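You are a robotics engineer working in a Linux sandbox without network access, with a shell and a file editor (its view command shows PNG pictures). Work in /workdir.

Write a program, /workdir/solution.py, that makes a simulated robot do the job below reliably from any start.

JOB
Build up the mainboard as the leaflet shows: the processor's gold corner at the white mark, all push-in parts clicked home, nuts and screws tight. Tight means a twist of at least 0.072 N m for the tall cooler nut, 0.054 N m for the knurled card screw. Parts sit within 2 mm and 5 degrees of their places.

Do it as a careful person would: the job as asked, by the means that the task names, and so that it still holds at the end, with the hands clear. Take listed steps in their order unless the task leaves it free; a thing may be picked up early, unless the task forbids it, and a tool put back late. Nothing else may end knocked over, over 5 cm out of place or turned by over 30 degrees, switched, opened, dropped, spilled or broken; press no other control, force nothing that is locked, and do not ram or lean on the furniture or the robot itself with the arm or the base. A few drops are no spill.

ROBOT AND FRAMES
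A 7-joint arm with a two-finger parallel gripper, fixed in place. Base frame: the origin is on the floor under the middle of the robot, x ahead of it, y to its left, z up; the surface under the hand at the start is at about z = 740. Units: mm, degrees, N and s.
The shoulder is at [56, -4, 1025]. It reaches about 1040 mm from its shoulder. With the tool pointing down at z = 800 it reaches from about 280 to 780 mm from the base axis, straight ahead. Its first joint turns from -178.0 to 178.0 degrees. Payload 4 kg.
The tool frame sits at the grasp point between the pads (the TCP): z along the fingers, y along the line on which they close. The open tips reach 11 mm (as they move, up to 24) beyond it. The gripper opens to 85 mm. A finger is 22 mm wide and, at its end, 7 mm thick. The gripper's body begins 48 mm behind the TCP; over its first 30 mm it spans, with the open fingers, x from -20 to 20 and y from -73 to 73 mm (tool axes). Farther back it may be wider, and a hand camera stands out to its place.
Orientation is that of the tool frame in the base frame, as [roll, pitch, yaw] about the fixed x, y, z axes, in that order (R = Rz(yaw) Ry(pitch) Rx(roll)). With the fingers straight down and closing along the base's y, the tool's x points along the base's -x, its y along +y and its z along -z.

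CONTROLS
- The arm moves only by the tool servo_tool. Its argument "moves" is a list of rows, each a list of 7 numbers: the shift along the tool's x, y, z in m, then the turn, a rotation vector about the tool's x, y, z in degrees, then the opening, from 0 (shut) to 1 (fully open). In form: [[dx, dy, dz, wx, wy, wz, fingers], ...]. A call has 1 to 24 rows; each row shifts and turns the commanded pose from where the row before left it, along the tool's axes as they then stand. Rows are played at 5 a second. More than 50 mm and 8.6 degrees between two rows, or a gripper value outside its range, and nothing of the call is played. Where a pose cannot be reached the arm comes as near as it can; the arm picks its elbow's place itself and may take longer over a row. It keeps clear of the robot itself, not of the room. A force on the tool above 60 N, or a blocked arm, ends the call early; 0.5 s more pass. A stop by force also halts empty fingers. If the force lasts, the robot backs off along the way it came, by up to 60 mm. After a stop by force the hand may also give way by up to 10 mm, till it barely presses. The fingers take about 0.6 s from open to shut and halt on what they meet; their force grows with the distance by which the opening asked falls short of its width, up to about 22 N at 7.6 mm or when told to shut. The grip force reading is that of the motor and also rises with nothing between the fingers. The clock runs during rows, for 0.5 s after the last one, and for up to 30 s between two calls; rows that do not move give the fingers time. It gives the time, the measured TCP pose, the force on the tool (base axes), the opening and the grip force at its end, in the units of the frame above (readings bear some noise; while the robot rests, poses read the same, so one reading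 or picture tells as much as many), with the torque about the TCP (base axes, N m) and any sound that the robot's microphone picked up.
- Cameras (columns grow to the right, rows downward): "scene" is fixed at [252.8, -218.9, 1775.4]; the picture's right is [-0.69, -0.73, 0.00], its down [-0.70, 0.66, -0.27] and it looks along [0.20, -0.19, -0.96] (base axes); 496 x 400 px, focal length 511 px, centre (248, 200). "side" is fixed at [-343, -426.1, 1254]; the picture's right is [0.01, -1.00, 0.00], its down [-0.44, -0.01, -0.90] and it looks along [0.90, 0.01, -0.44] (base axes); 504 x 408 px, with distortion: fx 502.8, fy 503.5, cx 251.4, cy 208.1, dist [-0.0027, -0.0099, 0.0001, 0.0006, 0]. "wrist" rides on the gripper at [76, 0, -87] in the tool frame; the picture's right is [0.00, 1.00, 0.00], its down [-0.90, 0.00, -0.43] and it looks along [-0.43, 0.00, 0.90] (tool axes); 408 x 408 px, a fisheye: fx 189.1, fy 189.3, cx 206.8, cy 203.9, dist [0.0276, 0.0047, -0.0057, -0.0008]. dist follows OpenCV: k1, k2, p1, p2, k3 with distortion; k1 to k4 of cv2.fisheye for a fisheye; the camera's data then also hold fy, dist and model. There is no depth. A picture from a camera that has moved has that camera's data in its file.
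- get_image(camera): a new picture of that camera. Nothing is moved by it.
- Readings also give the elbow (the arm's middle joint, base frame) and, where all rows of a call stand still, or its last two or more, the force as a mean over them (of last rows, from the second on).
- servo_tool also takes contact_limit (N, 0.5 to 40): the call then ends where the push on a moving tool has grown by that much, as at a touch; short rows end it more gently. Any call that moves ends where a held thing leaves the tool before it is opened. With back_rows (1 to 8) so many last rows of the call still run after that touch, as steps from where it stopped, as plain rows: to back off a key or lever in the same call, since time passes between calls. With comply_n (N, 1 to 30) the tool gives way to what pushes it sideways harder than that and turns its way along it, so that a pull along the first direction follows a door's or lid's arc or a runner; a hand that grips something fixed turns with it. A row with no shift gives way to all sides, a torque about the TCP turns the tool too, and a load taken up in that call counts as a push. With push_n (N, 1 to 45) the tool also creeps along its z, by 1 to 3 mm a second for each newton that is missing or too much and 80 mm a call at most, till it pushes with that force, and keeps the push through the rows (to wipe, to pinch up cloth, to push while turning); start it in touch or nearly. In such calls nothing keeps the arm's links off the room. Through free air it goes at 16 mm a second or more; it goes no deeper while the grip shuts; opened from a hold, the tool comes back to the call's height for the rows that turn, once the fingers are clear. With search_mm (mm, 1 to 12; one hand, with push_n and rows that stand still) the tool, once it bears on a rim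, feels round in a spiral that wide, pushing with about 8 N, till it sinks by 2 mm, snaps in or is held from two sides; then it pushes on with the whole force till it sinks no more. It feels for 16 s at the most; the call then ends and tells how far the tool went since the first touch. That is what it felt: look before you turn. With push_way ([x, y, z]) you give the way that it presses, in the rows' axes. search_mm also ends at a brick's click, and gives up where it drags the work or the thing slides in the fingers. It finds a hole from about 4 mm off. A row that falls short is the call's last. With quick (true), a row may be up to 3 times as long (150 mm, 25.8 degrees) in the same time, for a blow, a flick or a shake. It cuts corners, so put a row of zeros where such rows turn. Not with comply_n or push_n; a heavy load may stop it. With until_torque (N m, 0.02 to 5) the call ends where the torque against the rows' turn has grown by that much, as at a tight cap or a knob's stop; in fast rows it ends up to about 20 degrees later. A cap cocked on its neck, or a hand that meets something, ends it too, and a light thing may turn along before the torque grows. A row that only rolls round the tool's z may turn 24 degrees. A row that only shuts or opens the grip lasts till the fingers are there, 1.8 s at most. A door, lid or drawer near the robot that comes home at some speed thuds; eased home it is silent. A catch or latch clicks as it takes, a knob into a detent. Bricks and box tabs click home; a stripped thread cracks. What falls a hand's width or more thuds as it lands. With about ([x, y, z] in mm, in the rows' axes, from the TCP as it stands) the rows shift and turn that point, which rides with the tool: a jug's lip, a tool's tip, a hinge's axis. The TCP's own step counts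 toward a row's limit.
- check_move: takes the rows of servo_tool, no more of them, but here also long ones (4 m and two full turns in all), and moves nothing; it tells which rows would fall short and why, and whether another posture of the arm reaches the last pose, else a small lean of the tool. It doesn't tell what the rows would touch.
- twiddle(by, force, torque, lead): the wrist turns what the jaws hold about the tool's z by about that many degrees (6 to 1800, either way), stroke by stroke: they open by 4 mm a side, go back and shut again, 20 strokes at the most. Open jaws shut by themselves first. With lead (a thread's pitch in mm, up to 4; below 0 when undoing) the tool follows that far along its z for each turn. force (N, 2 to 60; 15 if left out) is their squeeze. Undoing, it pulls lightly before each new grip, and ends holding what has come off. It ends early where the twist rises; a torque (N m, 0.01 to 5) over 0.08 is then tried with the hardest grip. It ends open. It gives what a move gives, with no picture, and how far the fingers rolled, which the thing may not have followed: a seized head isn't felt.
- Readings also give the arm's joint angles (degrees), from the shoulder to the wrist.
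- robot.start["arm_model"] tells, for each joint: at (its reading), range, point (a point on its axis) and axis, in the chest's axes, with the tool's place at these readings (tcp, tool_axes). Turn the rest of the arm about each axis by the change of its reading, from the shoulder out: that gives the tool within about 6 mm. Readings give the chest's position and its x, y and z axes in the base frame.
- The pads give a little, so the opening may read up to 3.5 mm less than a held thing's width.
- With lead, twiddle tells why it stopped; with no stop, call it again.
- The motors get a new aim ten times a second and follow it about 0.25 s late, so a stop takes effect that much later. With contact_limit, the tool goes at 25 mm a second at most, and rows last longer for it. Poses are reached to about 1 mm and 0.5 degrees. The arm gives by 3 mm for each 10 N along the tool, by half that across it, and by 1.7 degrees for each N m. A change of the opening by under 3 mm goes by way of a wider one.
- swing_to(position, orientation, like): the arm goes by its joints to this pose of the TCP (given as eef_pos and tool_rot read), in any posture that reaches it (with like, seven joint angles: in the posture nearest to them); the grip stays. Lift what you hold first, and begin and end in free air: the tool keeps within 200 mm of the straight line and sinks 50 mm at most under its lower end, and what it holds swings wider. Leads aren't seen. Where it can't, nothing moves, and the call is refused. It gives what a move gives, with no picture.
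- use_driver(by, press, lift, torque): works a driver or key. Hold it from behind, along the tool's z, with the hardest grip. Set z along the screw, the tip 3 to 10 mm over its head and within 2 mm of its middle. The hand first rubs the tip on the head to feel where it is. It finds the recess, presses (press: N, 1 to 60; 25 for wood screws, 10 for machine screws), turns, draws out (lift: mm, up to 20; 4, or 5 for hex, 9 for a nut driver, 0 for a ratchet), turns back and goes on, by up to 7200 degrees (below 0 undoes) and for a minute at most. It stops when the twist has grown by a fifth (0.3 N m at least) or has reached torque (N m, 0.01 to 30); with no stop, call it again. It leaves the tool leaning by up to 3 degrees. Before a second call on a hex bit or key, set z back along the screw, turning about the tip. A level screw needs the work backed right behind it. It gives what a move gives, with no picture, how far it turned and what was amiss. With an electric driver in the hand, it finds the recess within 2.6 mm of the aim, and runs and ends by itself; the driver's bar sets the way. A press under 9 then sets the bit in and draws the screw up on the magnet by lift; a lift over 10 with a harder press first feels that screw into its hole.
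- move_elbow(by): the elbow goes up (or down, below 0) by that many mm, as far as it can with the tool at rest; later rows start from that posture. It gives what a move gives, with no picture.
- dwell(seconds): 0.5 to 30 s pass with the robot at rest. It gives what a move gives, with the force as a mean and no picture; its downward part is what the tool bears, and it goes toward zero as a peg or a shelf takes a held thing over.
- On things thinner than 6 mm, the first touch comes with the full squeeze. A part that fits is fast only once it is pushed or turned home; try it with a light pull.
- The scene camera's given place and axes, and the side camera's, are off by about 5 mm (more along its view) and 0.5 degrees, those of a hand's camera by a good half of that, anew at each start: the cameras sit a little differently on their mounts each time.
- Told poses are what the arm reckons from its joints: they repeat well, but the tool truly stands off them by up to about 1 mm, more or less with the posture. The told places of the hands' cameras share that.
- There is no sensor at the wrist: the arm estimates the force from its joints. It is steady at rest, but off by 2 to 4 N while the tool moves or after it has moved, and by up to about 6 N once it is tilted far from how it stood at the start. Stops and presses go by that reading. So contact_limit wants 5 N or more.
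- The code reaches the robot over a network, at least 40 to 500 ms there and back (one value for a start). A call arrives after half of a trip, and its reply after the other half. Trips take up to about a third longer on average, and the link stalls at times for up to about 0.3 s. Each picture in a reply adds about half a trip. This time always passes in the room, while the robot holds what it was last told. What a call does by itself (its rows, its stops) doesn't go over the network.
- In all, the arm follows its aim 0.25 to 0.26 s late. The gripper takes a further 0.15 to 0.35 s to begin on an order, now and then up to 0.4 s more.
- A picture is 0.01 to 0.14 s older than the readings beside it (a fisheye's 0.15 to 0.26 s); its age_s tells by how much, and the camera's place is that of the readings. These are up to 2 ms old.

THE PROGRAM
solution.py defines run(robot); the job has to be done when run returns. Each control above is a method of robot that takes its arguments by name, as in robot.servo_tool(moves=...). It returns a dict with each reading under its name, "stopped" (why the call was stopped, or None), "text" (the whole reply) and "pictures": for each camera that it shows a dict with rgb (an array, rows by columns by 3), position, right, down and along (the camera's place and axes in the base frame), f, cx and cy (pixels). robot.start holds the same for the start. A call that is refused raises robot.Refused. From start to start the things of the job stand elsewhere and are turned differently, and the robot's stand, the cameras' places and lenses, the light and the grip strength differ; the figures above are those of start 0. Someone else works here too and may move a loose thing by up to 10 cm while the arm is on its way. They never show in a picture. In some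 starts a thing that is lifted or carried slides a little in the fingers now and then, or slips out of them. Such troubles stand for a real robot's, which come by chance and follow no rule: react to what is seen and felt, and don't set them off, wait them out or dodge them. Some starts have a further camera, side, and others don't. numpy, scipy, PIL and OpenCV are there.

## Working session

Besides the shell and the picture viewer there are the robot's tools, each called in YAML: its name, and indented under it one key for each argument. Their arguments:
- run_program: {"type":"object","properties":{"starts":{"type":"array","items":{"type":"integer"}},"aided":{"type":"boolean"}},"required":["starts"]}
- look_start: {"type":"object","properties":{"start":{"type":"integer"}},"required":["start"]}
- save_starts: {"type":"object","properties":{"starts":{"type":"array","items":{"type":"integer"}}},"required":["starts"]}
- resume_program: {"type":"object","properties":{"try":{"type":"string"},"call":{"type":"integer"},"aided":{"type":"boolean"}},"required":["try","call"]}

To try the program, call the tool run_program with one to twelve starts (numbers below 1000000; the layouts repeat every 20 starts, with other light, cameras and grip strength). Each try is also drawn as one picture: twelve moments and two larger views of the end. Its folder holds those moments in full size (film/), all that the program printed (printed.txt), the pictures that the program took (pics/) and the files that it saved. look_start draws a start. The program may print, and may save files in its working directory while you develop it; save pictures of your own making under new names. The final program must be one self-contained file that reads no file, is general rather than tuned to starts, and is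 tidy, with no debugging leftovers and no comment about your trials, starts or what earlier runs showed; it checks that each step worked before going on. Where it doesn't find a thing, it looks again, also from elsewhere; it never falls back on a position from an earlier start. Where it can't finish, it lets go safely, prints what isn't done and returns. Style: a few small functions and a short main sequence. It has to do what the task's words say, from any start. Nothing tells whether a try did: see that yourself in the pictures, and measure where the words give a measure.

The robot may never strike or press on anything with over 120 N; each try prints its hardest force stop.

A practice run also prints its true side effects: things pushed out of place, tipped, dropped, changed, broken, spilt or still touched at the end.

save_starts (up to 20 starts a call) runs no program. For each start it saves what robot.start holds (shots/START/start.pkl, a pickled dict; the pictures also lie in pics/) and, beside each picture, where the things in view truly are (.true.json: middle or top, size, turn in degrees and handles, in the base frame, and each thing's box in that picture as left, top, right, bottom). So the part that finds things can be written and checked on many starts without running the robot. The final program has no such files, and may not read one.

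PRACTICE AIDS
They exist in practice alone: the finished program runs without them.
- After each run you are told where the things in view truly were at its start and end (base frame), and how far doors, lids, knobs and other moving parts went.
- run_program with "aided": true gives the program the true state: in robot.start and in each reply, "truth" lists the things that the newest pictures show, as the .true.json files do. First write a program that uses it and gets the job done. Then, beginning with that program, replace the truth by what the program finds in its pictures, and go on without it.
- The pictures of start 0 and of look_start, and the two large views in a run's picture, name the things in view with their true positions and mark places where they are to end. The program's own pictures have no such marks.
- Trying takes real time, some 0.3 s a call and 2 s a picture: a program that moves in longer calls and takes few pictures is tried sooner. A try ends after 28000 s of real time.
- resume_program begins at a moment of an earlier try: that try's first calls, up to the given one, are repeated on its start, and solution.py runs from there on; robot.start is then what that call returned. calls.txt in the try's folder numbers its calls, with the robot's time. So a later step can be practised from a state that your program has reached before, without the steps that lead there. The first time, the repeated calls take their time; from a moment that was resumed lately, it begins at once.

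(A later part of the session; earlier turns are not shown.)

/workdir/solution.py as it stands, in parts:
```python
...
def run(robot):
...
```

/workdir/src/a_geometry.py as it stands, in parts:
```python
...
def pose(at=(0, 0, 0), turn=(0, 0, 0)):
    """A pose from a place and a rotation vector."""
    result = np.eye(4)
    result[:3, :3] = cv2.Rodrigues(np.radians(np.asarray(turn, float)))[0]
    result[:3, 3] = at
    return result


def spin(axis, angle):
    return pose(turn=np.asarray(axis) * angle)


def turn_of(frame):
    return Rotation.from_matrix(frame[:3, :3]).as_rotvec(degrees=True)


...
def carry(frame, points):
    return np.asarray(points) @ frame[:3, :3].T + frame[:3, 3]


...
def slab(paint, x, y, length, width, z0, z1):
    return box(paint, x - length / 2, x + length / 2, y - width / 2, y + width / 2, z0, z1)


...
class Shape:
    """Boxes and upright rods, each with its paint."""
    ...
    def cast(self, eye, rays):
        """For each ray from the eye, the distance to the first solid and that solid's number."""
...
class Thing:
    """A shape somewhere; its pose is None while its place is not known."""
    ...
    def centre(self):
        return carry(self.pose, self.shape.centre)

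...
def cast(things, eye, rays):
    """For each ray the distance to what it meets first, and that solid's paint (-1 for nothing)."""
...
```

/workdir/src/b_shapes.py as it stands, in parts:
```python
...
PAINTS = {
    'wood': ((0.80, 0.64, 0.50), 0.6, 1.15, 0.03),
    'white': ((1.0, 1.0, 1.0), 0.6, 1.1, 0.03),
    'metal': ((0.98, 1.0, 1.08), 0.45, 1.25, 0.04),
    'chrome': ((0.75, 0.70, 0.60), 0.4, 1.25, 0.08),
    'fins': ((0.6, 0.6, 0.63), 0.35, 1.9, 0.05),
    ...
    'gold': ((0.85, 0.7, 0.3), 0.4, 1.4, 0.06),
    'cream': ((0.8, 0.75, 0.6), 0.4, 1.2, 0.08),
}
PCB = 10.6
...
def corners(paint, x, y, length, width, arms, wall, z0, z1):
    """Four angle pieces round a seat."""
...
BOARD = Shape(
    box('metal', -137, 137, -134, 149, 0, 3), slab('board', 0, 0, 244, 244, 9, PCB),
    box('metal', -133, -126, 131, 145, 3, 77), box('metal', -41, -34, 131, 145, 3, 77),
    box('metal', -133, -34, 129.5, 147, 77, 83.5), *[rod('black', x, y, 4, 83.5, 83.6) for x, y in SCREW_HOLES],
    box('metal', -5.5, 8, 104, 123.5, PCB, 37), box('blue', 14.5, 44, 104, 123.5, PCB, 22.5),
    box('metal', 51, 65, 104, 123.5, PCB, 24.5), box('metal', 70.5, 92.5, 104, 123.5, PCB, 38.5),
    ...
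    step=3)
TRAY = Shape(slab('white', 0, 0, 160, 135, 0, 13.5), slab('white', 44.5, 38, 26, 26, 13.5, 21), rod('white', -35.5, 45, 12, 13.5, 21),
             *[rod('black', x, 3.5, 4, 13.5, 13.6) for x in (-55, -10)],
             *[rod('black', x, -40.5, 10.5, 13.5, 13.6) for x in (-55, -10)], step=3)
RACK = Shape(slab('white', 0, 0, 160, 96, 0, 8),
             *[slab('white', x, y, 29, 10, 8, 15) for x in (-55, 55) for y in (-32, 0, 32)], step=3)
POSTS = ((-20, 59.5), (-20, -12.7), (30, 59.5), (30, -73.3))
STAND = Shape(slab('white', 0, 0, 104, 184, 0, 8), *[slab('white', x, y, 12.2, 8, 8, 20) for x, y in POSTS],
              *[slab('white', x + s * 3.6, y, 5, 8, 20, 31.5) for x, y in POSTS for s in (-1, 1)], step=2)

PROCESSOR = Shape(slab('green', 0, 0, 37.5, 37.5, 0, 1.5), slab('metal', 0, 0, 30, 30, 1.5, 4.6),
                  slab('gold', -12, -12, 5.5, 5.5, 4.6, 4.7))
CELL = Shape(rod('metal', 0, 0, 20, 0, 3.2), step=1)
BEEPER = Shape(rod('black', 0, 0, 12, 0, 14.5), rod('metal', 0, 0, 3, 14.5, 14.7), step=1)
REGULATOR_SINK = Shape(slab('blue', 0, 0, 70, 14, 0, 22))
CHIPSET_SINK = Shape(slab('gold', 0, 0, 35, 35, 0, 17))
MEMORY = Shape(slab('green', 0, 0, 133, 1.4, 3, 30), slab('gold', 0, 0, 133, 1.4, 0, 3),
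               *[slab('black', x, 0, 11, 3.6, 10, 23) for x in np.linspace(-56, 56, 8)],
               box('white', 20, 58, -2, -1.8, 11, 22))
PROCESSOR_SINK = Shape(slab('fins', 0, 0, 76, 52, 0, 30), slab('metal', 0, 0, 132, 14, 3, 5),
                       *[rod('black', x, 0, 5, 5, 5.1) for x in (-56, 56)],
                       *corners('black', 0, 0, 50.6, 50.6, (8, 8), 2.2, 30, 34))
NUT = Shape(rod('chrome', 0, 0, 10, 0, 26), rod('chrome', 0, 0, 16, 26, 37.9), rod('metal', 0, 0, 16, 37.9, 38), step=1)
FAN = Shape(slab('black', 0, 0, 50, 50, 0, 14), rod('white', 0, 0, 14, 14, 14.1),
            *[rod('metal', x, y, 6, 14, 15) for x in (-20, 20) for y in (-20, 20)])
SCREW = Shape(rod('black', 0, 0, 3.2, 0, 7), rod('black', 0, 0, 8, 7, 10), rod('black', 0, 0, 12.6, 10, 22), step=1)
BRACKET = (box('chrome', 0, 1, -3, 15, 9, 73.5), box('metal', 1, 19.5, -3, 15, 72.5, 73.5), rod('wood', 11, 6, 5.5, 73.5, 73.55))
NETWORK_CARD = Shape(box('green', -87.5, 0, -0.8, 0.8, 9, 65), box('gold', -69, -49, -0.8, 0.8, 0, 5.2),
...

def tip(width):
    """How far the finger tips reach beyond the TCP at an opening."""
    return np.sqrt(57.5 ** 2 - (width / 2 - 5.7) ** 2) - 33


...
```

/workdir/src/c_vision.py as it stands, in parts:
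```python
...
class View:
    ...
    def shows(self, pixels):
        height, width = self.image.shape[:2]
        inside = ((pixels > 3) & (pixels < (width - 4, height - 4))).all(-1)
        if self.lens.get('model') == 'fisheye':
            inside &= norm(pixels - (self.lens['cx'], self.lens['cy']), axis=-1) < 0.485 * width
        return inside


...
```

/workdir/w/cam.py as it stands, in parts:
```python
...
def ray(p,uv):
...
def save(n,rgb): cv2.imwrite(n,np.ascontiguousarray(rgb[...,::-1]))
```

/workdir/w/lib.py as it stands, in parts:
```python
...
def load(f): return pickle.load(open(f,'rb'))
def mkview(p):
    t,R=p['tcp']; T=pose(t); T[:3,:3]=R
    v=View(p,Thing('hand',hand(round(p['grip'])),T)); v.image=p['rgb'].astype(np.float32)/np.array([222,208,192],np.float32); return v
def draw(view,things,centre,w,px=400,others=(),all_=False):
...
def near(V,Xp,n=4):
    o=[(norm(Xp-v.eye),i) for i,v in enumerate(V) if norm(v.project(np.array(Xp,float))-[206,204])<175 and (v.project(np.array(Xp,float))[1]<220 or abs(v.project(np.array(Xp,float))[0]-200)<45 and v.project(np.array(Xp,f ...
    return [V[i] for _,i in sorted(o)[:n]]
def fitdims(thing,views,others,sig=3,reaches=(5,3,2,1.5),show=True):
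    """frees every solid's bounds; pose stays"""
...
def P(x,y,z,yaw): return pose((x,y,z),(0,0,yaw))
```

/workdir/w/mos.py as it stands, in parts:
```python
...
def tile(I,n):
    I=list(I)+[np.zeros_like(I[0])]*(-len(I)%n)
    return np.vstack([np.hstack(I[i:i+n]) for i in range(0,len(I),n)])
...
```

View /workdir/w/t2.png

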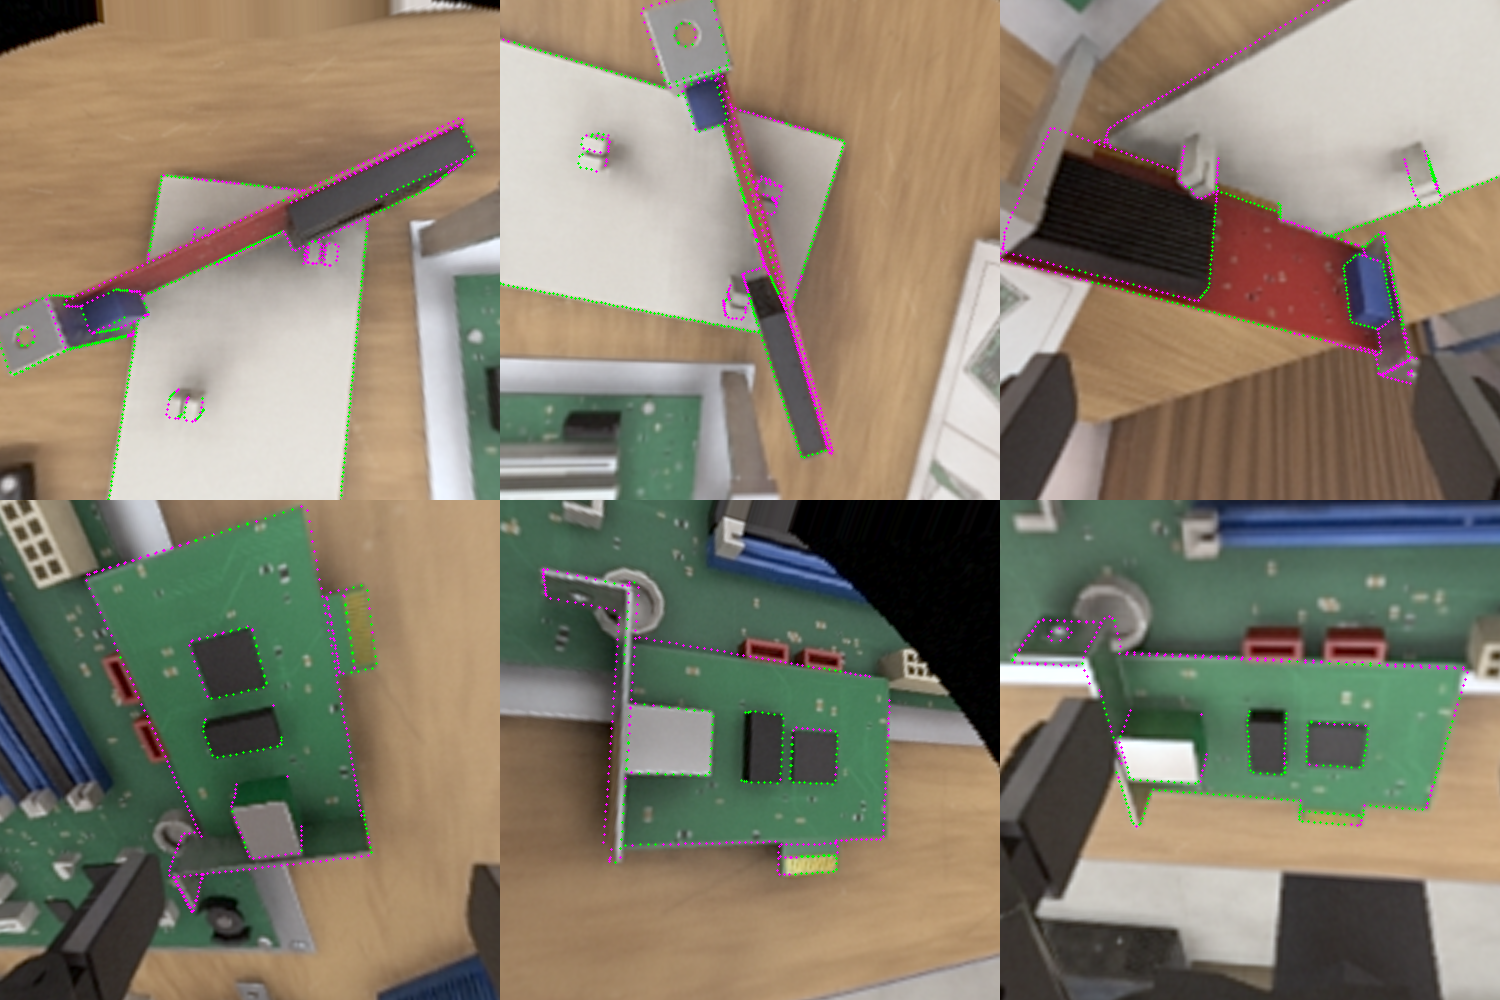

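```bash
cd /workdir/w; python3 - <<'E'
p='/workdir/src/b_shapes.py'; s=open(p).read()
a=s.index('BRACKET = ('); b=s.index('def tip(')
s=s[:a]+'''BRACKET = (box('chrome', 0, 1, -3, 15, 9.5, 73.5), box('metal', 1, 19.3, -3, 15, 72.5, 73.5),
           rod('wood', 11, 6, 5.8, 73.5, 73.55))
NETWORK_CARD = Shape(box('green', -87.5, 0, -0.8, 0.8, 10, 64.5), box('gold', -69, -49, -0.8, 0.8, 0, 5.2),
                     box('green', -69, -49, -0.8, 0.8, 5.2, 10), *BRACKET, box('metal', -20, 0, 0.8, 13, 29.3, 45.4),
                     box('black', -44, -34, 0.8, 6.5, 28, 47.5), box('black', -66, -50, 0.8, 2, 28, 44.7), step=2)
GRAPHICS_CARD = Shape(box('red', -147.5, 0, -0.8, 0.8, 10, 64.5), box('gold', -131.5, -46.5, -0.8, 0.8, 0, 5.2),
                      box('red', -131.5, -46.5, -0.8, 0.8, 5.2, 10), *BRACKET,
                      box('black', -147.3, -81.7, 0.8, 12, 14, 63), box('blue', -14, 0, 0.8, 11.5, 24.7, 54), step=2)


'''+s[b:]
s=s.replace("POSTS = ((-20, 59.5), (-20, -12.7), (30, 59.5), (30, -73.3))","POSTS = ((-20, 59.7), (-20, -13), (30, 59.7), (30, -73))")
open(p,'w').write(s)
E
cat > s0.py <<'E'
from lib import *
V=[mkview(p) for p in load('../runs/006_start0/cal.pkl')]; G=[mkview(p) for p in load('../runs/007_start0/cal.pkl')]
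gp,np_=load('cards0.pkl')
T={t.name:t for t in [Thing('board',BOARD,P(462.9,-392.86,740,-135.06)),Thing('stand',STAND,P(676.1,-289.98,740,-144.137)),
 Thing('tray',TRAY,P(229.16,-523.88,740,-135.06)@pose((-2.9,0,0))),Thing('rack',RACK,P(390,-655.14,740,-132.9)),
 Thing('gfx',GRAPHICS_CARD,gp),Thing('net',NETWORK_CARD,np_),
 Thing('cpu',PROCESSOR,P(226,-580,761,-135)),Thing('cell',CELL,P(288,-528,761,-135)),Thing('beeper',BEEPER,P(417,-505,750.6,0)),
 Thing('sink',PROCESSOR_SINK,P(560,-167,740,-136)),Thing('nut',NUT,P(242,-411,740,0)),Thing('nut2',NUT,P(179,-435,740,0)),
 Thing('fan',FAN,P(716,-157,740,141)),Thing('chip',CHIPSET_SINK,P(558,-65,740,-154)),Thing('reg',REGULATOR_SINK,P(443,-147,740,-8)),
 Thing('mem',MEMORY,P(367,-633,748,-133)),Thing('mem2',MEMORY,P(390,-655,748,-133)),Thing('mem3',MEMORY,P(414,-677,748,-133)),
 Thing('screw',SCREW,P(321,-460,740,0)),Thing('screw2',SCREW,P(287,-586,746.3,45)@spin(X,90)@pose((0,0,-11)))]}
def rest(t): return [o for o in T.values() if o is not t]
E
cat > m5.py <<'E'
from s0 import *
I=[]
for k in sys.argv[1:]:
    t=T[k]; W=near(V+(G[17:21] if k[:3] in ('mem','cpu','cel') else []),t.centre(),8)
    q=fit(t,W,rest(t),(1,1,.01,.01,.01,1) if k!='screw2' else (1,1,1,5,5,5),(3,2)); print(k,q,t.centre(),turn_of(t.pose))
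    f=fitdims(t,W,rest(t),1.5,(3,2,1.5))
    w=t.shape.radius*2.3
    I+=[draw(v,[f] if i%2 else [],t.centre(),w,300,rest(t)) for i,v in enumerate(W[:5])]
save('t2.png',tile(I,5))
E
python3 m5.py cpu cell beeper nut screw2
```

```text
cpu 0.3073461681054858 [ 225.84 -579.91  763.35] [   0.     -0.   -135.04]
cpu q 0.26
  0 green  -18.7 19.0 | -18.8 18.8 | 0.5 1.1  c [ 0.1 -0. ] [37.7 37.7]
  1 metal  -15.2 14.8 | -15.3 15.4 | 2.5 5.6  c [-0.2  0.1] [30.  30.7]
  2 gold  -14.1 -7.8 | -15.0 -8.2 | 4.8 4.9  c [-11.  -11.6] [6.3 6.8]
cell 0.2928831183623299 [ 287.73 -528.97  762.6 ] [   0.   -0. -135.]
cell q 0.32
  0 metal rod -10.0 10.0 | -10.0 10.0 | 0.7 2.7  c [-0. -0.] [20.1 20.1]
beeper 0.4866925931296842 [ 416.56 -505.69  757.95] [-0.  0.  0.]
beeper q 0.6
  0 black rod -5.9 6.0 | -5.9 6.0 | 0.6 13.9  c [0. 0.] [11.8 11.8]
  1 metal rod -1.3 1.2 | -1.3 1.1 | 14.4 14.6  c [-0.1 -0.1] [2.4 2.4]
nut 0.45911657070105505 [ 241.77 -411.26  759.  ] [-0. -0.  0.]
nut q 0.48
  0 chrome rod -5.0 5.2 | -5.3 4.8 | 0.5 26.0?  c [ 0.1 -0.3] [10.1 10.1]
  1 chrome rod -7.7 7.7 | -7.4 8.0 | 25.8 37.7  c [0.  0.3] [15.4 15.4]
  2 metal rod -8.0 7.7 | -7.7 8.0 | 37.6 37.7  c [-0.2  0.2] [15.7 15.7]
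screw2 0.4241648651581514 [ 286.99 -585.76  746.59] [83.   33.74 35.11]
screw2 q 0.45
  0 black rod -1.7 1.6 | -1.5? 1.7 | 0.8 7.2?  c [-0.   0.1] [3.3 3.3]
  1 black rod -4.1 4.2 | -4.1? 4.2 | 7.6 10.0?  c [0.1 0.1] [8.3 8.3]
  2 black rod -6.4 6.4 | -6.5 6.3 | 10.6 21.9  c [ 0.  -0.1] [12.8 12.8]
```

View /workdir/w/t2.png

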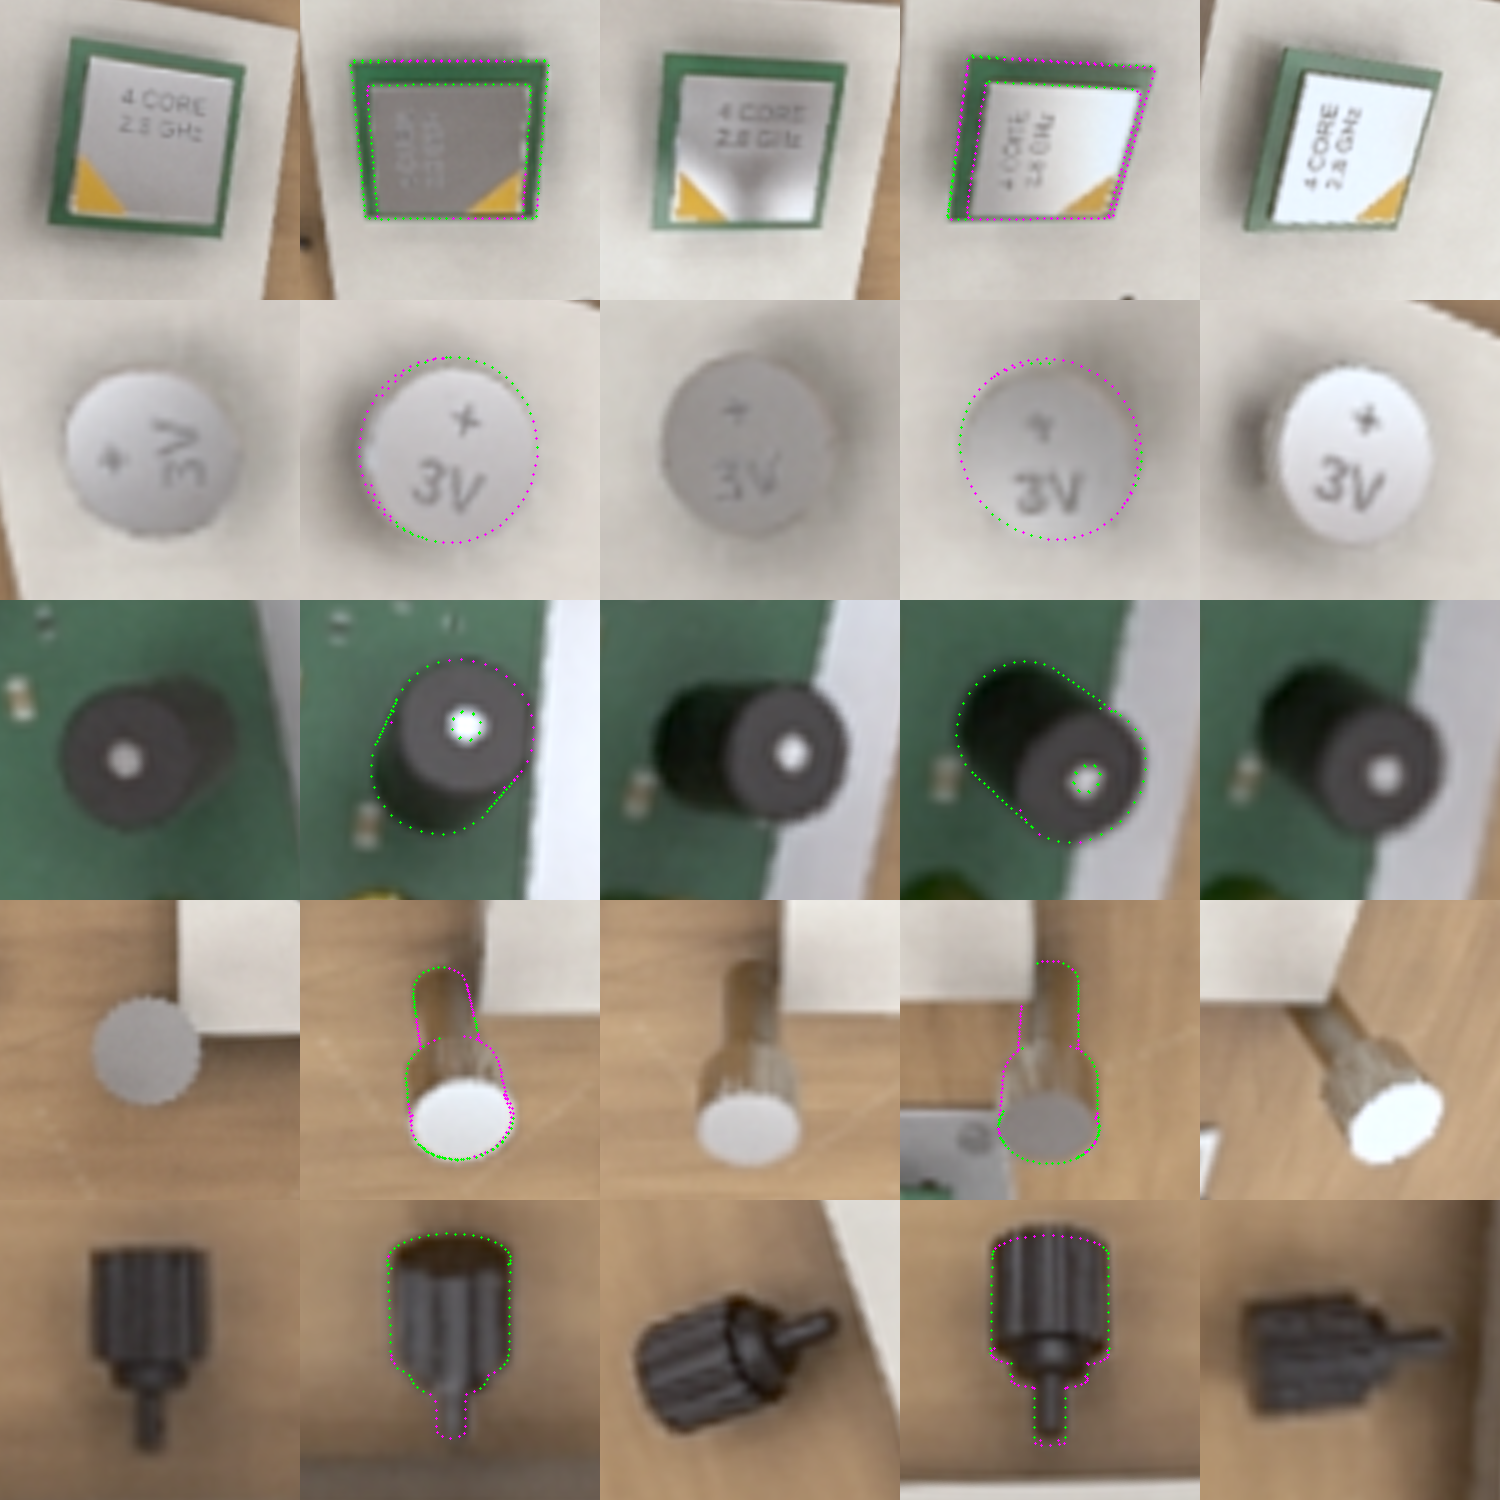

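```bash
cd /workdir/w; python3 m5.py reg chip sink fan mem; python3 -c "
from s0 import *
print(T['tray'].pose[:3,3],carry(inv(T['tray'].pose),[(287.73,-528.97,761),(225.84,-579.91,761)]))"
```

```text
reg 0.3517811020561495 [ 442.58 -147.11  751.  ] [ 0.    0.   -8.18]
reg q 0.4
  0 blue  -34.9 34.8 | -7.0 6.6 | 0.1 21.4  c [-0.  -0.2] [69.7 13.6]
chip 0.31980016248975146 [557.54 -65.22 748.5 ] [  -0.    0. -154.]
chip q 0.38
  0 gold  -17.5 17.4 | -17.5 17.4 | 0.1 15.4  c [-0.1 -0. ] [34.9 34.9]
sink 0.2969060633663686 [ 559.76 -167.31  757.  ] [  -0.      0.   -136.39]
sink q 0.4
  0 fins  -37.2 38.4 | -26.0 25.9 | 2.5 29.7  c [ 0.6 -0.1] [75.5 52. ]
  1 metal  -66.0 65.9 | -7.7 7.8 | 4.5 4.7  c [-0.   0.1] [131.8  15.4]
  2 black rod -58.5? -53.5? | -2.5? 2.5? | 5.0? 5.1?  c [-56.   0.] [5. 5.]
  3 black rod 53.5? 58.5? | -2.5? 2.5? | 5.0? 5.1?  c [56. -0.] [5. 5.]
  4 black  -27.6 -26.0 | -27.3 -15.9 | 30.1 34.1  c [-26.8 -21.6] [ 1.7 11.4]
  5 black  -25.4? -16.6 | -27.7 -25.7 | 29.7 33.1?  c [-21.  -26.7] [8.8 1.9]
  6 black  -27.7 -25.7 | 16.4 27.5 | 30.0 33.4  c [-26.7  21.9] [ 2.  11.1]
  7 black  -25.4? -16.6 | 25.5 27.5 | 29.6 33.6  c [-21.   26.5] [8.7 2. ]
  8 black  24.8 28.0 | -27.3 -16.1 | 30.8 33.8  c [ 26.4 -21.7] [ 3.2 11.2]
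  9 black  16.6 25.3? | -27.3 -25.3 | 30.0 33.9?  c [ 21.  -26.3] [8.7 2. ]
  10 black  24.9 28.4 | 16.0 27.3 | 30.9 33.1  c [26.6 21.7] [ 3.5 11.3]
  11 black  16.9? 25.3? | 25.5 27.4 | 30.7? 33.4?  c [21.1 26.4] [8.4 1.9]
fan 0.20946398734282168 [ 715.62 -157.3   747.5 ] [ -0.     0.   140.77]
fan q 0.34
  0 black  -23.8 23.8 | -24.1 24.6 | 1.3 14.1  c [0.  0.3] [47.6 48.6]
  1 white rod -7.5 7.7 | -7.6 7.6 | 13.2 13.3  c [0.1 0. ] [15.2 15.2]
  2 metal rod -22.5 -16.6 | -23.1 -17.2 | 14.7? 15.1?  c [-19.6 -20.1] [6. 6.]
  3 metal rod -22.9 -16.7 | 17.0 23.1 | 15.2? 15.3  c [-19.8  20.1] [6.2 6.2]
  4 metal rod 17.2 23.3 | -23.0 -16.9 | 15.2? 15.5  c [ 20.3 -20. ] [6.1 6.1]
  5 metal rod 17.2 23.3 | 17.0 23.1 | 15.2? 15.5  c [20.2 20.1] [6.1 6.1]
mem 0.21353340755779562 [ 366.56 -633.6   763.01] [  -0.     -0.   -132.51]
mem q 0.33
  0 green  -65.4 66.3 | -1.7 0.9 | 4.8 28.9  c [ 0.4 -0.4] [131.7   2.6]
  1 gold  -66.5? 66.5? | 0.1 0.1 | 0.0? 2.8  c [-0.   0.1] [133.    0.1]
  2 black  -59.8? -50.0? | -2.0 2.2 | 8.4? 24.3?  c [-54.9   0.1] [9.8 4.2]
  3 black  -44.5? -32.3? | -1.6 2.1 | 11.0? 23.7?  c [-38.4   0.2] [12.1  3.6]
  4 black  -28.7? -17.4? | -1.8? 1.7 | 10.6? 23.4?  c [-23.1  -0. ] [11.3  3.5]
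  5 black  -13.3 -2.5 | -1.8? 1.7 | 10.6? 23.9?  c [-7.9 -0. ] [10.8  3.5]
  6 black  2.6 13.9 | -2.0 1.5 | 11.4? 24.2?  c [ 8.2 -0.3] [11.3  3.5]
  7 black  17.6 29.0 | -1.6 1.3 | 12.3? 23.6?  c [23.3 -0.2] [11.4  2.9]
  8 black  33.7 44.5 | -2.7 1.8 | 13.5 24.3  c [39.1 -0.4] [10.8  4.5]
  9 black  48.8 59.9 | -1.3 1.3 | 9.7? 24.1?  c [54.4  0. ] [11.1  2.6]
  10 white  21.9 58.3 | -2.7 -2.7 | 13.7 24.4  c [40.1 -2.7] [36.4  0. ]
[ 231.21 -521.83  740.  ] [[-34.96  44.97  21.  ]
 [ 44.83  37.32  21.  ]]
```

View /workdir/w/t2.png

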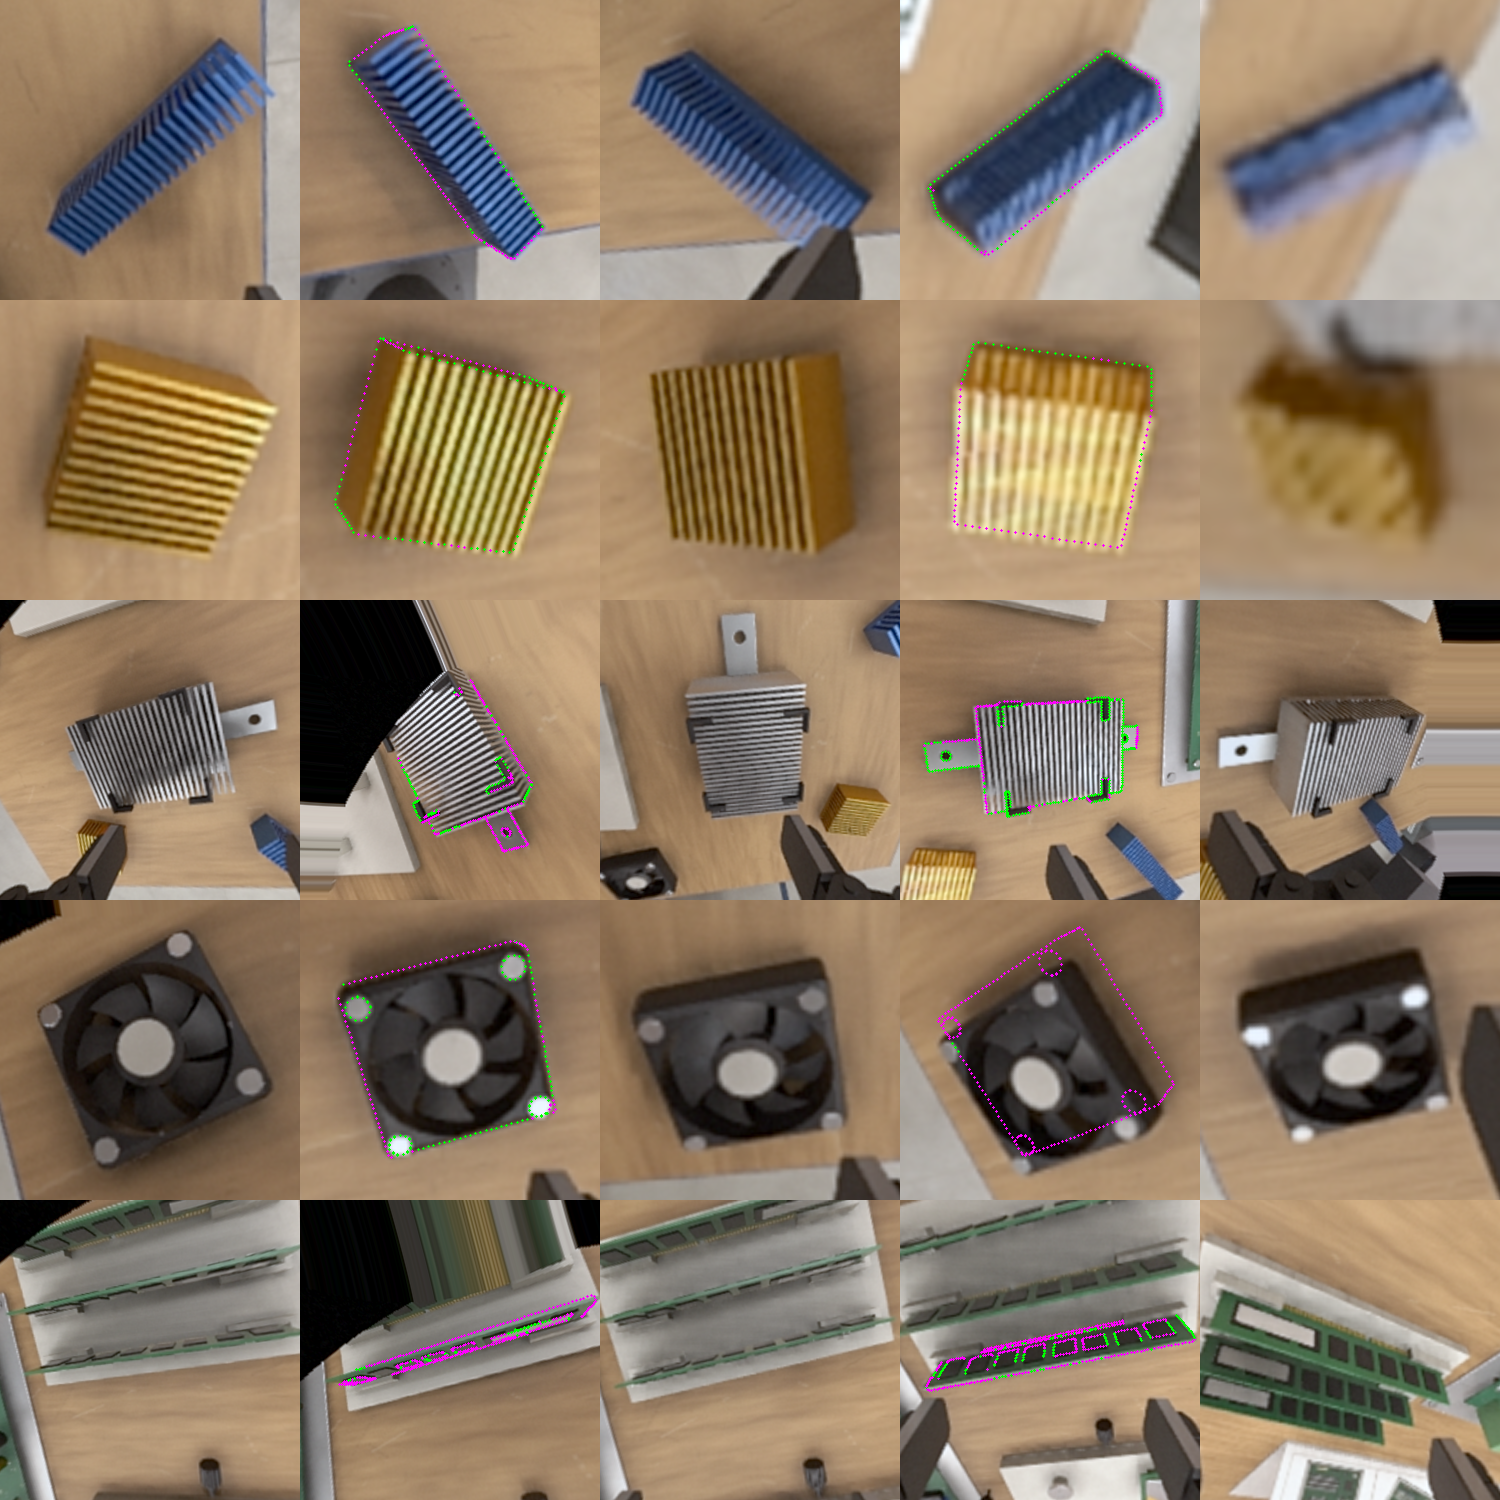

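```bash
cd /workdir/w; python3 - <<'E'
p='/workdir/src/b_shapes.py'; s=open(p).read()
a=s.index('PROCESSOR = Shape'); b=s.index('BRACKET = (')
s=s[:a]+'''PROCESSOR = Shape(slab('green', 0, 0, 37.5, 37.5, 0, 1.6), slab('metal', 0, 0, 30, 30, 1.6, 4.8),
                  slab('gold', -11.7, -11.7, 5.5, 5.5, 4.8, 4.9))
CELL = Shape(rod('metal', 0, 0, 20, 0, 3.2), step=1)
BEEPER = Shape(rod('black', 0, 0, 12, 0, 14.5), rod('metal', 0, 0, 2.5, 14.5, 14.7), step=1)
REGULATOR_SINK = Shape(slab('blue', 0, 0, 70, 14, 0, 22))
CHIPSET_SINK = Shape(slab('brass', 0, 0, 35, 35, 0, 16.5))
MEMORY = Shape(slab('green', 0, 0, 133, 1.4, 3, 30), slab('gold', 0, 0, 133, 1.4, 0, 3),
               *[slab('black', x, 0, 11, 3.6, 11, 24) for x in np.linspace(-54.6, 54.6, 8)],
               box('white', 22, 58, -2, -1.8, 13, 23))
PROCESSOR_SINK = Shape(slab('fins', 0, 0, 76, 52, 0, 30), slab('metal', 0, 0, 132, 15.4, 3, 4.8),
                       *[rod('black', x, 0, 5, 4.8, 4.9) for x in (-56, 56)],
                       *corners('black', 0, 0, 50.8, 50.8, (9, 9), 2.1, 30, 34))
NUT = Shape(rod('chrome', 0, 0, 10, 0, 26), rod('chrome', 0, 0, 15.7, 26, 37.8), rod('metal', 0, 0, 15.7, 37.8, 37.9), step=1)
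FAN = Shape(slab('black', 0, 0, 49.4, 49.4, 0, 14), rod('white', 0, 0, 15.2, 14, 14.1),
            *[rod('metal', x, y, 6, 14, 15) for x in (-20, 20) for y in (-20, 20)])
SCREW = Shape(rod('black', 0, 0, 3.3, 0, 7), rod('black', 0, 0, 8.3, 7, 10), rod('black', 0, 0, 12.8, 10, 22), step=1)
'''+s[b:]
s=s.replace("""    'cream':""","""    'brass': ((0.85, 0.7, 0.3), 0.4, 1.4, 0.06),
    'cream':""")
s=s.replace("slab('white', 44.5, 38, 26, 26, 13.5, 21), rod('white', -35.5, 45, 12, 13.5, 21)","slab('white', 45, 37.5, 26, 26, 13.5, 21), rod('white', -35, 45, 12, 13.5, 21)")
open(p,'w').write(s)
E
cat > m6.py <<'E'
from s0 import *
from cam import ray
import matplotlib; matplotlib.use('Agg'); import matplotlib.pyplot as plt
E
python3 -c "import matplotlib" 2>&1 | tail -1
cat > m6.py <<'E'
from s0 import *
from cam import ray
names=list(PAINTS)
table=Thing('table',Shape(box('wood',-350,330,-140,200,-10,0)),T['board'].pose)
C={n:[] for n in names}
uv=np.stack(np.meshgrid(np.arange(0,408,2),np.arange(4,300,2)),-1)
for i,v in enumerate(V):
    r=ray(v.lens,uv.reshape(-1,2)); d,p=cast([*T.values(),table],v.eye,r); p=p.reshape(uv.shape[:2])
    p[(cast([v.hand],v.eye,r)[0]<1e4).reshape(p.shape)|~v.shows(uv)]=-1
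    im=v.lens['rgb'][4:300:2,0:408:2]; row=[]
    for k,n in enumerate(names):
        m=cv2.erode((p==k).astype(np.uint8),np.ones((2,2)))>0; m&=np.roll(m,(-1,-1),(0,1))
        C[n].append(im[m])
        if n in('wood','white','board') and m.sum()>100: row.append(f'{n} {np.median(im[m],0)}')
    if i%3==0: print(i,*row)
for n in names:
    c=np.vstack(C[n]).astype(float); 
    if not len(c): continue
    s=c.sum(1); o=np.argsort(s)
    print(n,len(c),*[np.median(c[o[int(len(c)*a):int(len(c)*(a+.04))+1]],0).astype(int) for a in (.01,.08,.25,.48,.72,.88,.95)])
E
python3 m6.py
```

```text
ModuleNotFoundError: No module named 'matplotlib'
0 wood [157. 113.  73.] white [201. 184. 161.] board [61. 89. 64.]
3 wood [156. 113.  74.] white [164.  151.5 134. ] board [62. 87. 63.]
6 wood [149. 108.  69.] white [193. 175. 154.] board [58. 82. 59.]
9 wood [161. 117.  77.] white [198. 181. 160.] board [66. 91. 66.]
12 wood [144. 103.  65.] white [192. 175. 153.] board [53. 79. 56.]
15 wood [147. 105.  68.] white [157.5 145.  128. ] board [57. 83. 59.]
18 wood [154. 110.  70.] white [213. 196. 175.] board [47. 70. 49.]
21 wood [133.  94.  62.] white [132. 120. 104.] board [54. 76. 55.]
24 wood [148. 106.  70.] white [222. 202. 179.] board [55. 83. 58.]
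27 wood [152. 108.  68.] white [188. 170. 151.] board [52. 75. 53.]
30 wood [146. 104.  65.] white [199. 182. 161.]
33 wood [152. 108.  67.] white [207. 189. 166.] board [46. 78. 52.]
36 wood [146. 104.  66.] white [217. 199. 177.] board [49. 80. 55.]
39 wood [147. 105.  66.] white [195. 178. 157.]
42 wood [151. 109.  70.] white [194. 176. 156.] board [47. 75. 51.]
45 wood [138.  98.  61.] white [86.5 77.5 67. ] board [39. 62. 42.]
48 wood [125.  86.  53.] white [170. 152. 133.] board [41. 64. 43.]
51 wood [141.  98.  60.] white [177. 156. 136.]
54 wood [139.  98.  62.] white [159. 141. 122.] board [57. 87. 61.]
57 wood [136.5  98.   65. ] white [188. 169. 149.]
wood 208191 [97 67 43] [115  79  50] [131  92  59] [145 104  67] [158 115  74] [169 124  81] [179 132  86]
white 143202 [79 69 58] [105  94  81] [157 141 123] [193 174 154] [210 193 171] [225 207 185] [236 218 195]
metal 54567 [42 49 36] [88 78 70] [124 113 105] [157 145 137] [194 183 175] [223 215 208] [233 230 225]
chrome 2538 [22 38 22] [36 46 31] [78 59 37] [97 74 52] [109  90  74] [122 110 105] [152 144 142]
fins 20199 [28 22 18] [42 34 28] [68 58 51] [100  82  68] [118 109 103] [159 148 140] [194 183 175]
black 35732 [9 7 4] [15 12  9] [29 25 22] [41 37 34] [52 46 43] [60 54 51] [68 62 58]
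board 154211 [35 49 35] [41 60 43] [48 70 50] [54 79 56] [60 86 62] [68 94 68] [ 83 103  77]
green 15221 [29 49 28] [39 63 39] [48 83 52] [59 99 63] [ 69 115  73] [ 84 122  81] [119 140 101]
blue 20143 [ 6 17 40] [14 26 53] [26 39 74] [41 56 97] [ 62  76 120] [ 75  92 140] [ 88 107 152]
red 2193 [43  6  2] [58 14 10] [81 22 17] [98 27 22] [117  30  25] [129  37  31] [125  59  54]
gold 6152 [55 42  5] [137  97  29] [163 117  37] [195 145  48] [222 198  98] [236 228 146] [251 245 167]
brass 3773 [58 26  0] [69 36  0] [92 50  7] [116  72  21] [145 106  49] [196 156  81] [223 188 110]
cream 3405 [59 49 35] [69 60 43] [88 76 55] [122 105  78] [156 138 110] [183 164 134] [199 181 149]
```

```bash
cd /workdir
python3 - <<'E'
import pickle,numpy as np
np.set_printoptions(precision=2,suppress=True,linewidth=150)
s=pickle.load(open('shots/0/start.pkl','rb'))
print(s.keys()); print(s['arm_model']); print(s['text'][:1500])
for i in range(20):
    s=pickle.load(open(f'shots/{i}/start.pkl','rb')); print(i,s['eef_pos'],s['tool_rot'],s['joint angles'],s['chest position'],s['chest axes'][0],list(s['pictures']))
E
cat runs/007_start0/calls.txt | head -12; cat runs/007_start0/printed.txt | head -30
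```

```text
dict_keys(['stopped', 'text', 'clock', 'eef_pos', 'tool_rot', 'ft_force', 'torque', 'grip_width', 'gripper_force', 'joint angles', 'elbow', 'chest position', 'chest axes', 'pictures', 'arm_model'])
{'at': [-43.42, 15.66, 2.29, 89.84, -0.6, 74.5, -134.22], 'range': [[-175.0, 175.0], [-126.0, 126.0], [-175.0, 175.0], [2.0, 145.0], [-175.0, 175.0], [-117.0, 117.0], [-175.0, 175.0]], 'point': [[60.0, 0.0, -128.4], [56.3, -3.9, 0.0], [93.2, -47.6, 202.6], [139.0, -82.2, 405.1], [283.6, -221.7, 349.3], [354.9, -294.7, 321.0], [355.0, -294.7, 153.6]], 'axis': [[0.0, 0.0, 1.0], [0.6873, 0.7264, 0.0], [-0.1961, 0.1856, -0.9629], [0.7147, 0.6994, -0.0108], [-0.6719, 0.6908, 0.2671], [0.7167, 0.6974, -0.0006], [0.0003, 0.0006, 1.0]], 'slides': [False, False, False, False, False, False, False], 'tcp': [354.9, -294.8, 11.5], 'tool_axes': [[-1.0, 0.0001, 0.0003], [0.0001, 1.0, -0.0006], [-0.0003, -0.0006, -1.0]]}
clock: 0.0
eef_pos: [354.9, -294.9, 1036.4]
tool_rot: [180.0, 0.0, -180.0]
ft_force: [0.0, 0.0, 0.0]
torque: [0.0, 0.0, 0.0]
grip_width: 85.1
gripper_force: 0.0
joint angles: [-43.4, 15.7, 2.3, 89.8, -0.6, 74.5, -134.2]
elbow: [139.0, -82.0, 1430.1]
chest position: [-0.0, -0.0, 1024.7]
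chest axes: [[1.0, -0.0002, 0.0], [0.0002, 1.0, 0.0], [0.0, 0.0, 1.0]]
0 [354.9, -294.9, 1036.4] [180.0, 0.0, -180.0] [-43.4, 15.7, 2.3, 89.8, -0.6, 74.5, -134.2] [-0.0, -0.0, 1024.7] [1.0, -0.0002, 0.0] ['scene', 'wrist', 'side']
1 [276.5, -367.7, 1071.3] [180.0, 0.0, -180.0] [-59.0, 16.0, 1.0, 82.9, -0.3, 81.2, -120.1] [-0.1, 0.0, 1024.8] [1.0, -0.0002, 0.0] ['scene', 'wrist', 'side']
2 [65.2, -370.0, 1116.0] [-180.0, 0.0, 179.9] [-89.3, 7.7, 0.1, 85.3, 0.0, 87.0, -90.7] [0.1, 0.1, 1024.7] [1.0, 0.0, 0.0] ['scene', 'wrist', 'side']
3 [372.9, -269.0, 1036.5] [-180.0, 0.0, 180.0] [-30.1, 15.1, 14.1, 90.9, -3.8, 74.5, -135.3] [-0.2, 0.0, 1024.7] [1.0, -0.0002, 0.0] ['scene', 'wrist', 'side']
4 [-149.4, -344.9, 1086.4] [179.8, 0.0, 179.9] [-121.0, 12.7, 0.5, 84.5, 0.0, 83.0, -58.6] [0.0, 0.0, 1024.8] [1.0, 0.0, 0.0] ['scene', 'wrist', 'side']
5 [518.1, -164.5, 1031.5] [180.0, 0.0, 180.0] [5.5, 28.4, 42.0, 77.8, -18.8, 80.8, -144.0] [-0.0, -0.1, 1024.7] [1.0, -0.0002, 0.0] ['scene', 'wrist', 'side']
6 [447.5, -55.7, 1039.4] [-179.9, 0.0, -180.0] [-137.7, -40.6, -83.7, 92.3, -40.3, 92.3, -126.0] [-0.0, 0.1, 1024.7] [1.0, -0.0002, 0.0] ['scene', 'wrist', 'side']
7 [430.3, -89.1, 1093.1] [180.0, 0.0, -180.0] [15.7, 10.0, 36.0, 88.4, -5.9, 83.5, -159.4] [0.1, -0.0, 1024.7] [1.0, 0.0, 0.0] ['scene', 'wrist', 'side']
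8 [497.3, -188.5, 1051.9] [179.9, 0.1, -179.9] [1.8, 25.9, 40.9, 77.1, -16.8, 83.0, -141.7] [0.1, 0.1, 1024.8] [1.0, -0.0002, 0.0] ['scene', 'wrist', 'side']
9 [446.9, -109.1, 1069.4] [-180.0, 0.1, -180.0] [-0.1, 12.7, 20.2, 88.2, -4.5, 79.8, -159.3] [0.2, 0.0, 1024.7] [1.0, -0.0002, 0.0] ['scene', 'wrist', 'side']
10 [445.2, -284.4, 1037.4] [-180.0, 0.0, 180.0] [-20.6, 24.6, 25.1, 78.2, -10.3, 79.3, -134.4] [-0.2, -0.1, 1025.0] [1.0, -0.0002, 0.0] ['scene', 'wrist', 'side']
11 [400.0, -226.4, 1122.8] [-180.0, 0.0, 180.0] [-16.7, 13.0, 22.8, 78.2, -5.0, 89.7, -141.0] [-0.1, -0.0, 1024.9] [1.0, -0.0002, 0.0] ['scene', 'wrist', 'side']
12 [270.7, -373.9, 1078.4] [180.0, 0.0, -180.0] [-60.9, 16.2, -0.2, 81.3, 0.0, 82.5, -119.3] [0.1, 0.0, 1024.7] [1.0, -0.0002, 0.0] ['scene', 'wrist', 'side']
13 [461.8, -56.0, 1060.3] [-180.0, 0.0, -180.0] [-140.0, -41.9, -82.5, 86.8, -41.9, 97.3, -126.6] [-0.2, 0.0, 1024.8] [1.0, -0.0002, 0.0] ['scene', 'wrist', 'side']
14 [379.2, -254.8, 1117.8] [-180.0, -0.1, -179.9] [-16.3, 13.5, 30.1, 79.2, -6.7, 89.1, -134.2] [-0.1, 0.0, 1025.0] [1.0, 0.0, 0.0] ['scene', 'wrist', 'side']
15 [52.8, -436.9, 1068.0] [-180.0, 0.0, 179.9] [-91.0, 17.5, 0.2, 81.4, -0.1, 81.1, -88.8] [-0.0, -0.1, 1025.1] [1.0, -0.0002, 0.0] ['scene', 'wrist', 'side']
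16 [321.0, -346.0, 1101.5] [-180.0, 0.0, -180.0] [-37.1, 16.8, 22.8, 77.3, -6.4, 87.2, -120.7] [-0.1, -0.0, 1024.9] [1.0, -0.0002, 0.0] ['scene', 'wrist', 'side']
17 [85.0, -476.1, 1038.5] [-179.9, 0.0, 179.9] [-73.0, 24.1, 21.9, 78.5, -8.9, 79.1, -85.2] [-0.1, -0.0, 1024.8] [1.0, -0.0002, 0.0] ['scene', 'wrist', 'side']
18 [225.8, -400.8, 1051.4] [-180.0, 0.1, 180.0] [-66.2, 17.4, 2.1, 84.6, -0.7, 78.0, -111.7] [0.1, -0.1, 1024.7] [1.0, -0.0002, 0.0] ['scene', 'wrist', 'side']
19 [86.6, -366.1, 1089.5] [179.9, 0.1, -180.0] [-85.9, 7.7, 0.2, 90.2, -0.1, 82.2, -93.9] [0.1, 0.1, 1025.1] [1.0, 0.0, 0.0] ['scene', 'wrist', 'side']
1 1.9 s servo_tool
2 3.0 s dwell
3 6.0 s servo_tool
4 7.0 s dwell
5 8.2 s servo_tool
6 9.3 s dwell
7 9.3 s get_image
8 10.4 s servo_tool
9 11.4 s dwell
10 11.6 s get_image
11 12.6 s servo_tool
12 13.7 s dwell
STOP 27 [ 775.60342434 -472.20652638  828.51037857] clock: 131.2
eef_pos: [774.8, -474.7, 832.7]
tool_rot: [180.0, -73.2, -44.8]
ft_force: [0.3, 0.9, 2.0]
mean force: [0.09, 1.08, 2.1]
torque: [0.2, 0.38, -0.1]
grip_width: 85.1
gripper_force: 0.1
joint angles: [5.1, 92.7, 77.3, 78.5, 11.3, -28.2, -93.8]
elbow: [478.8, 26.9, 999.2]
chest position: [-0.1, -0.0, 1024.7]
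chest axes: [[1.0, 0.0, 0.0001], [0.0, 1.0, 0.0], [-0.0001, 0.0, 1.0]]
STOP 27 [ 623.43604564 -610.0886331   806.51916425] clock: 137.4
eef_pos: [624.9, -609.2, 802.6]
tool_rot: [180.0, -73.9, -44.4]
ft_force: [-0.4, 0.6, 0.0]
mean force: [-0.54, 0.64, 0.11]
torque: [0.17, 0.1, 0.12]
grip_width: 85.1
gripper_force: 0.0
joint angles: [-12.1, 99.4, 80.5, 85.6, 3.9, -53.6, -89.3]
elbow: [463.0, -97.0, 950.0]
chest position: [-0.0, -0.0, 1024.7]
chest axes: [[1.0, 0.0, 0.0], [0.0, 1.0, 0.0], [0.0, 0.0, 1.0]]
STOP 27 [ 200. -420. 1050.] clock: 147.7
eef_pos: [243.9, -415.9, 1039.2]
tool_rot: [-179.8, -0.2, -118.2]
ft_force: [-0.6, 1.4, 0.3]
mean force: [-0.52, 1.27, 0.21]
torque: [-0.35, 0.09, 0.2]
```

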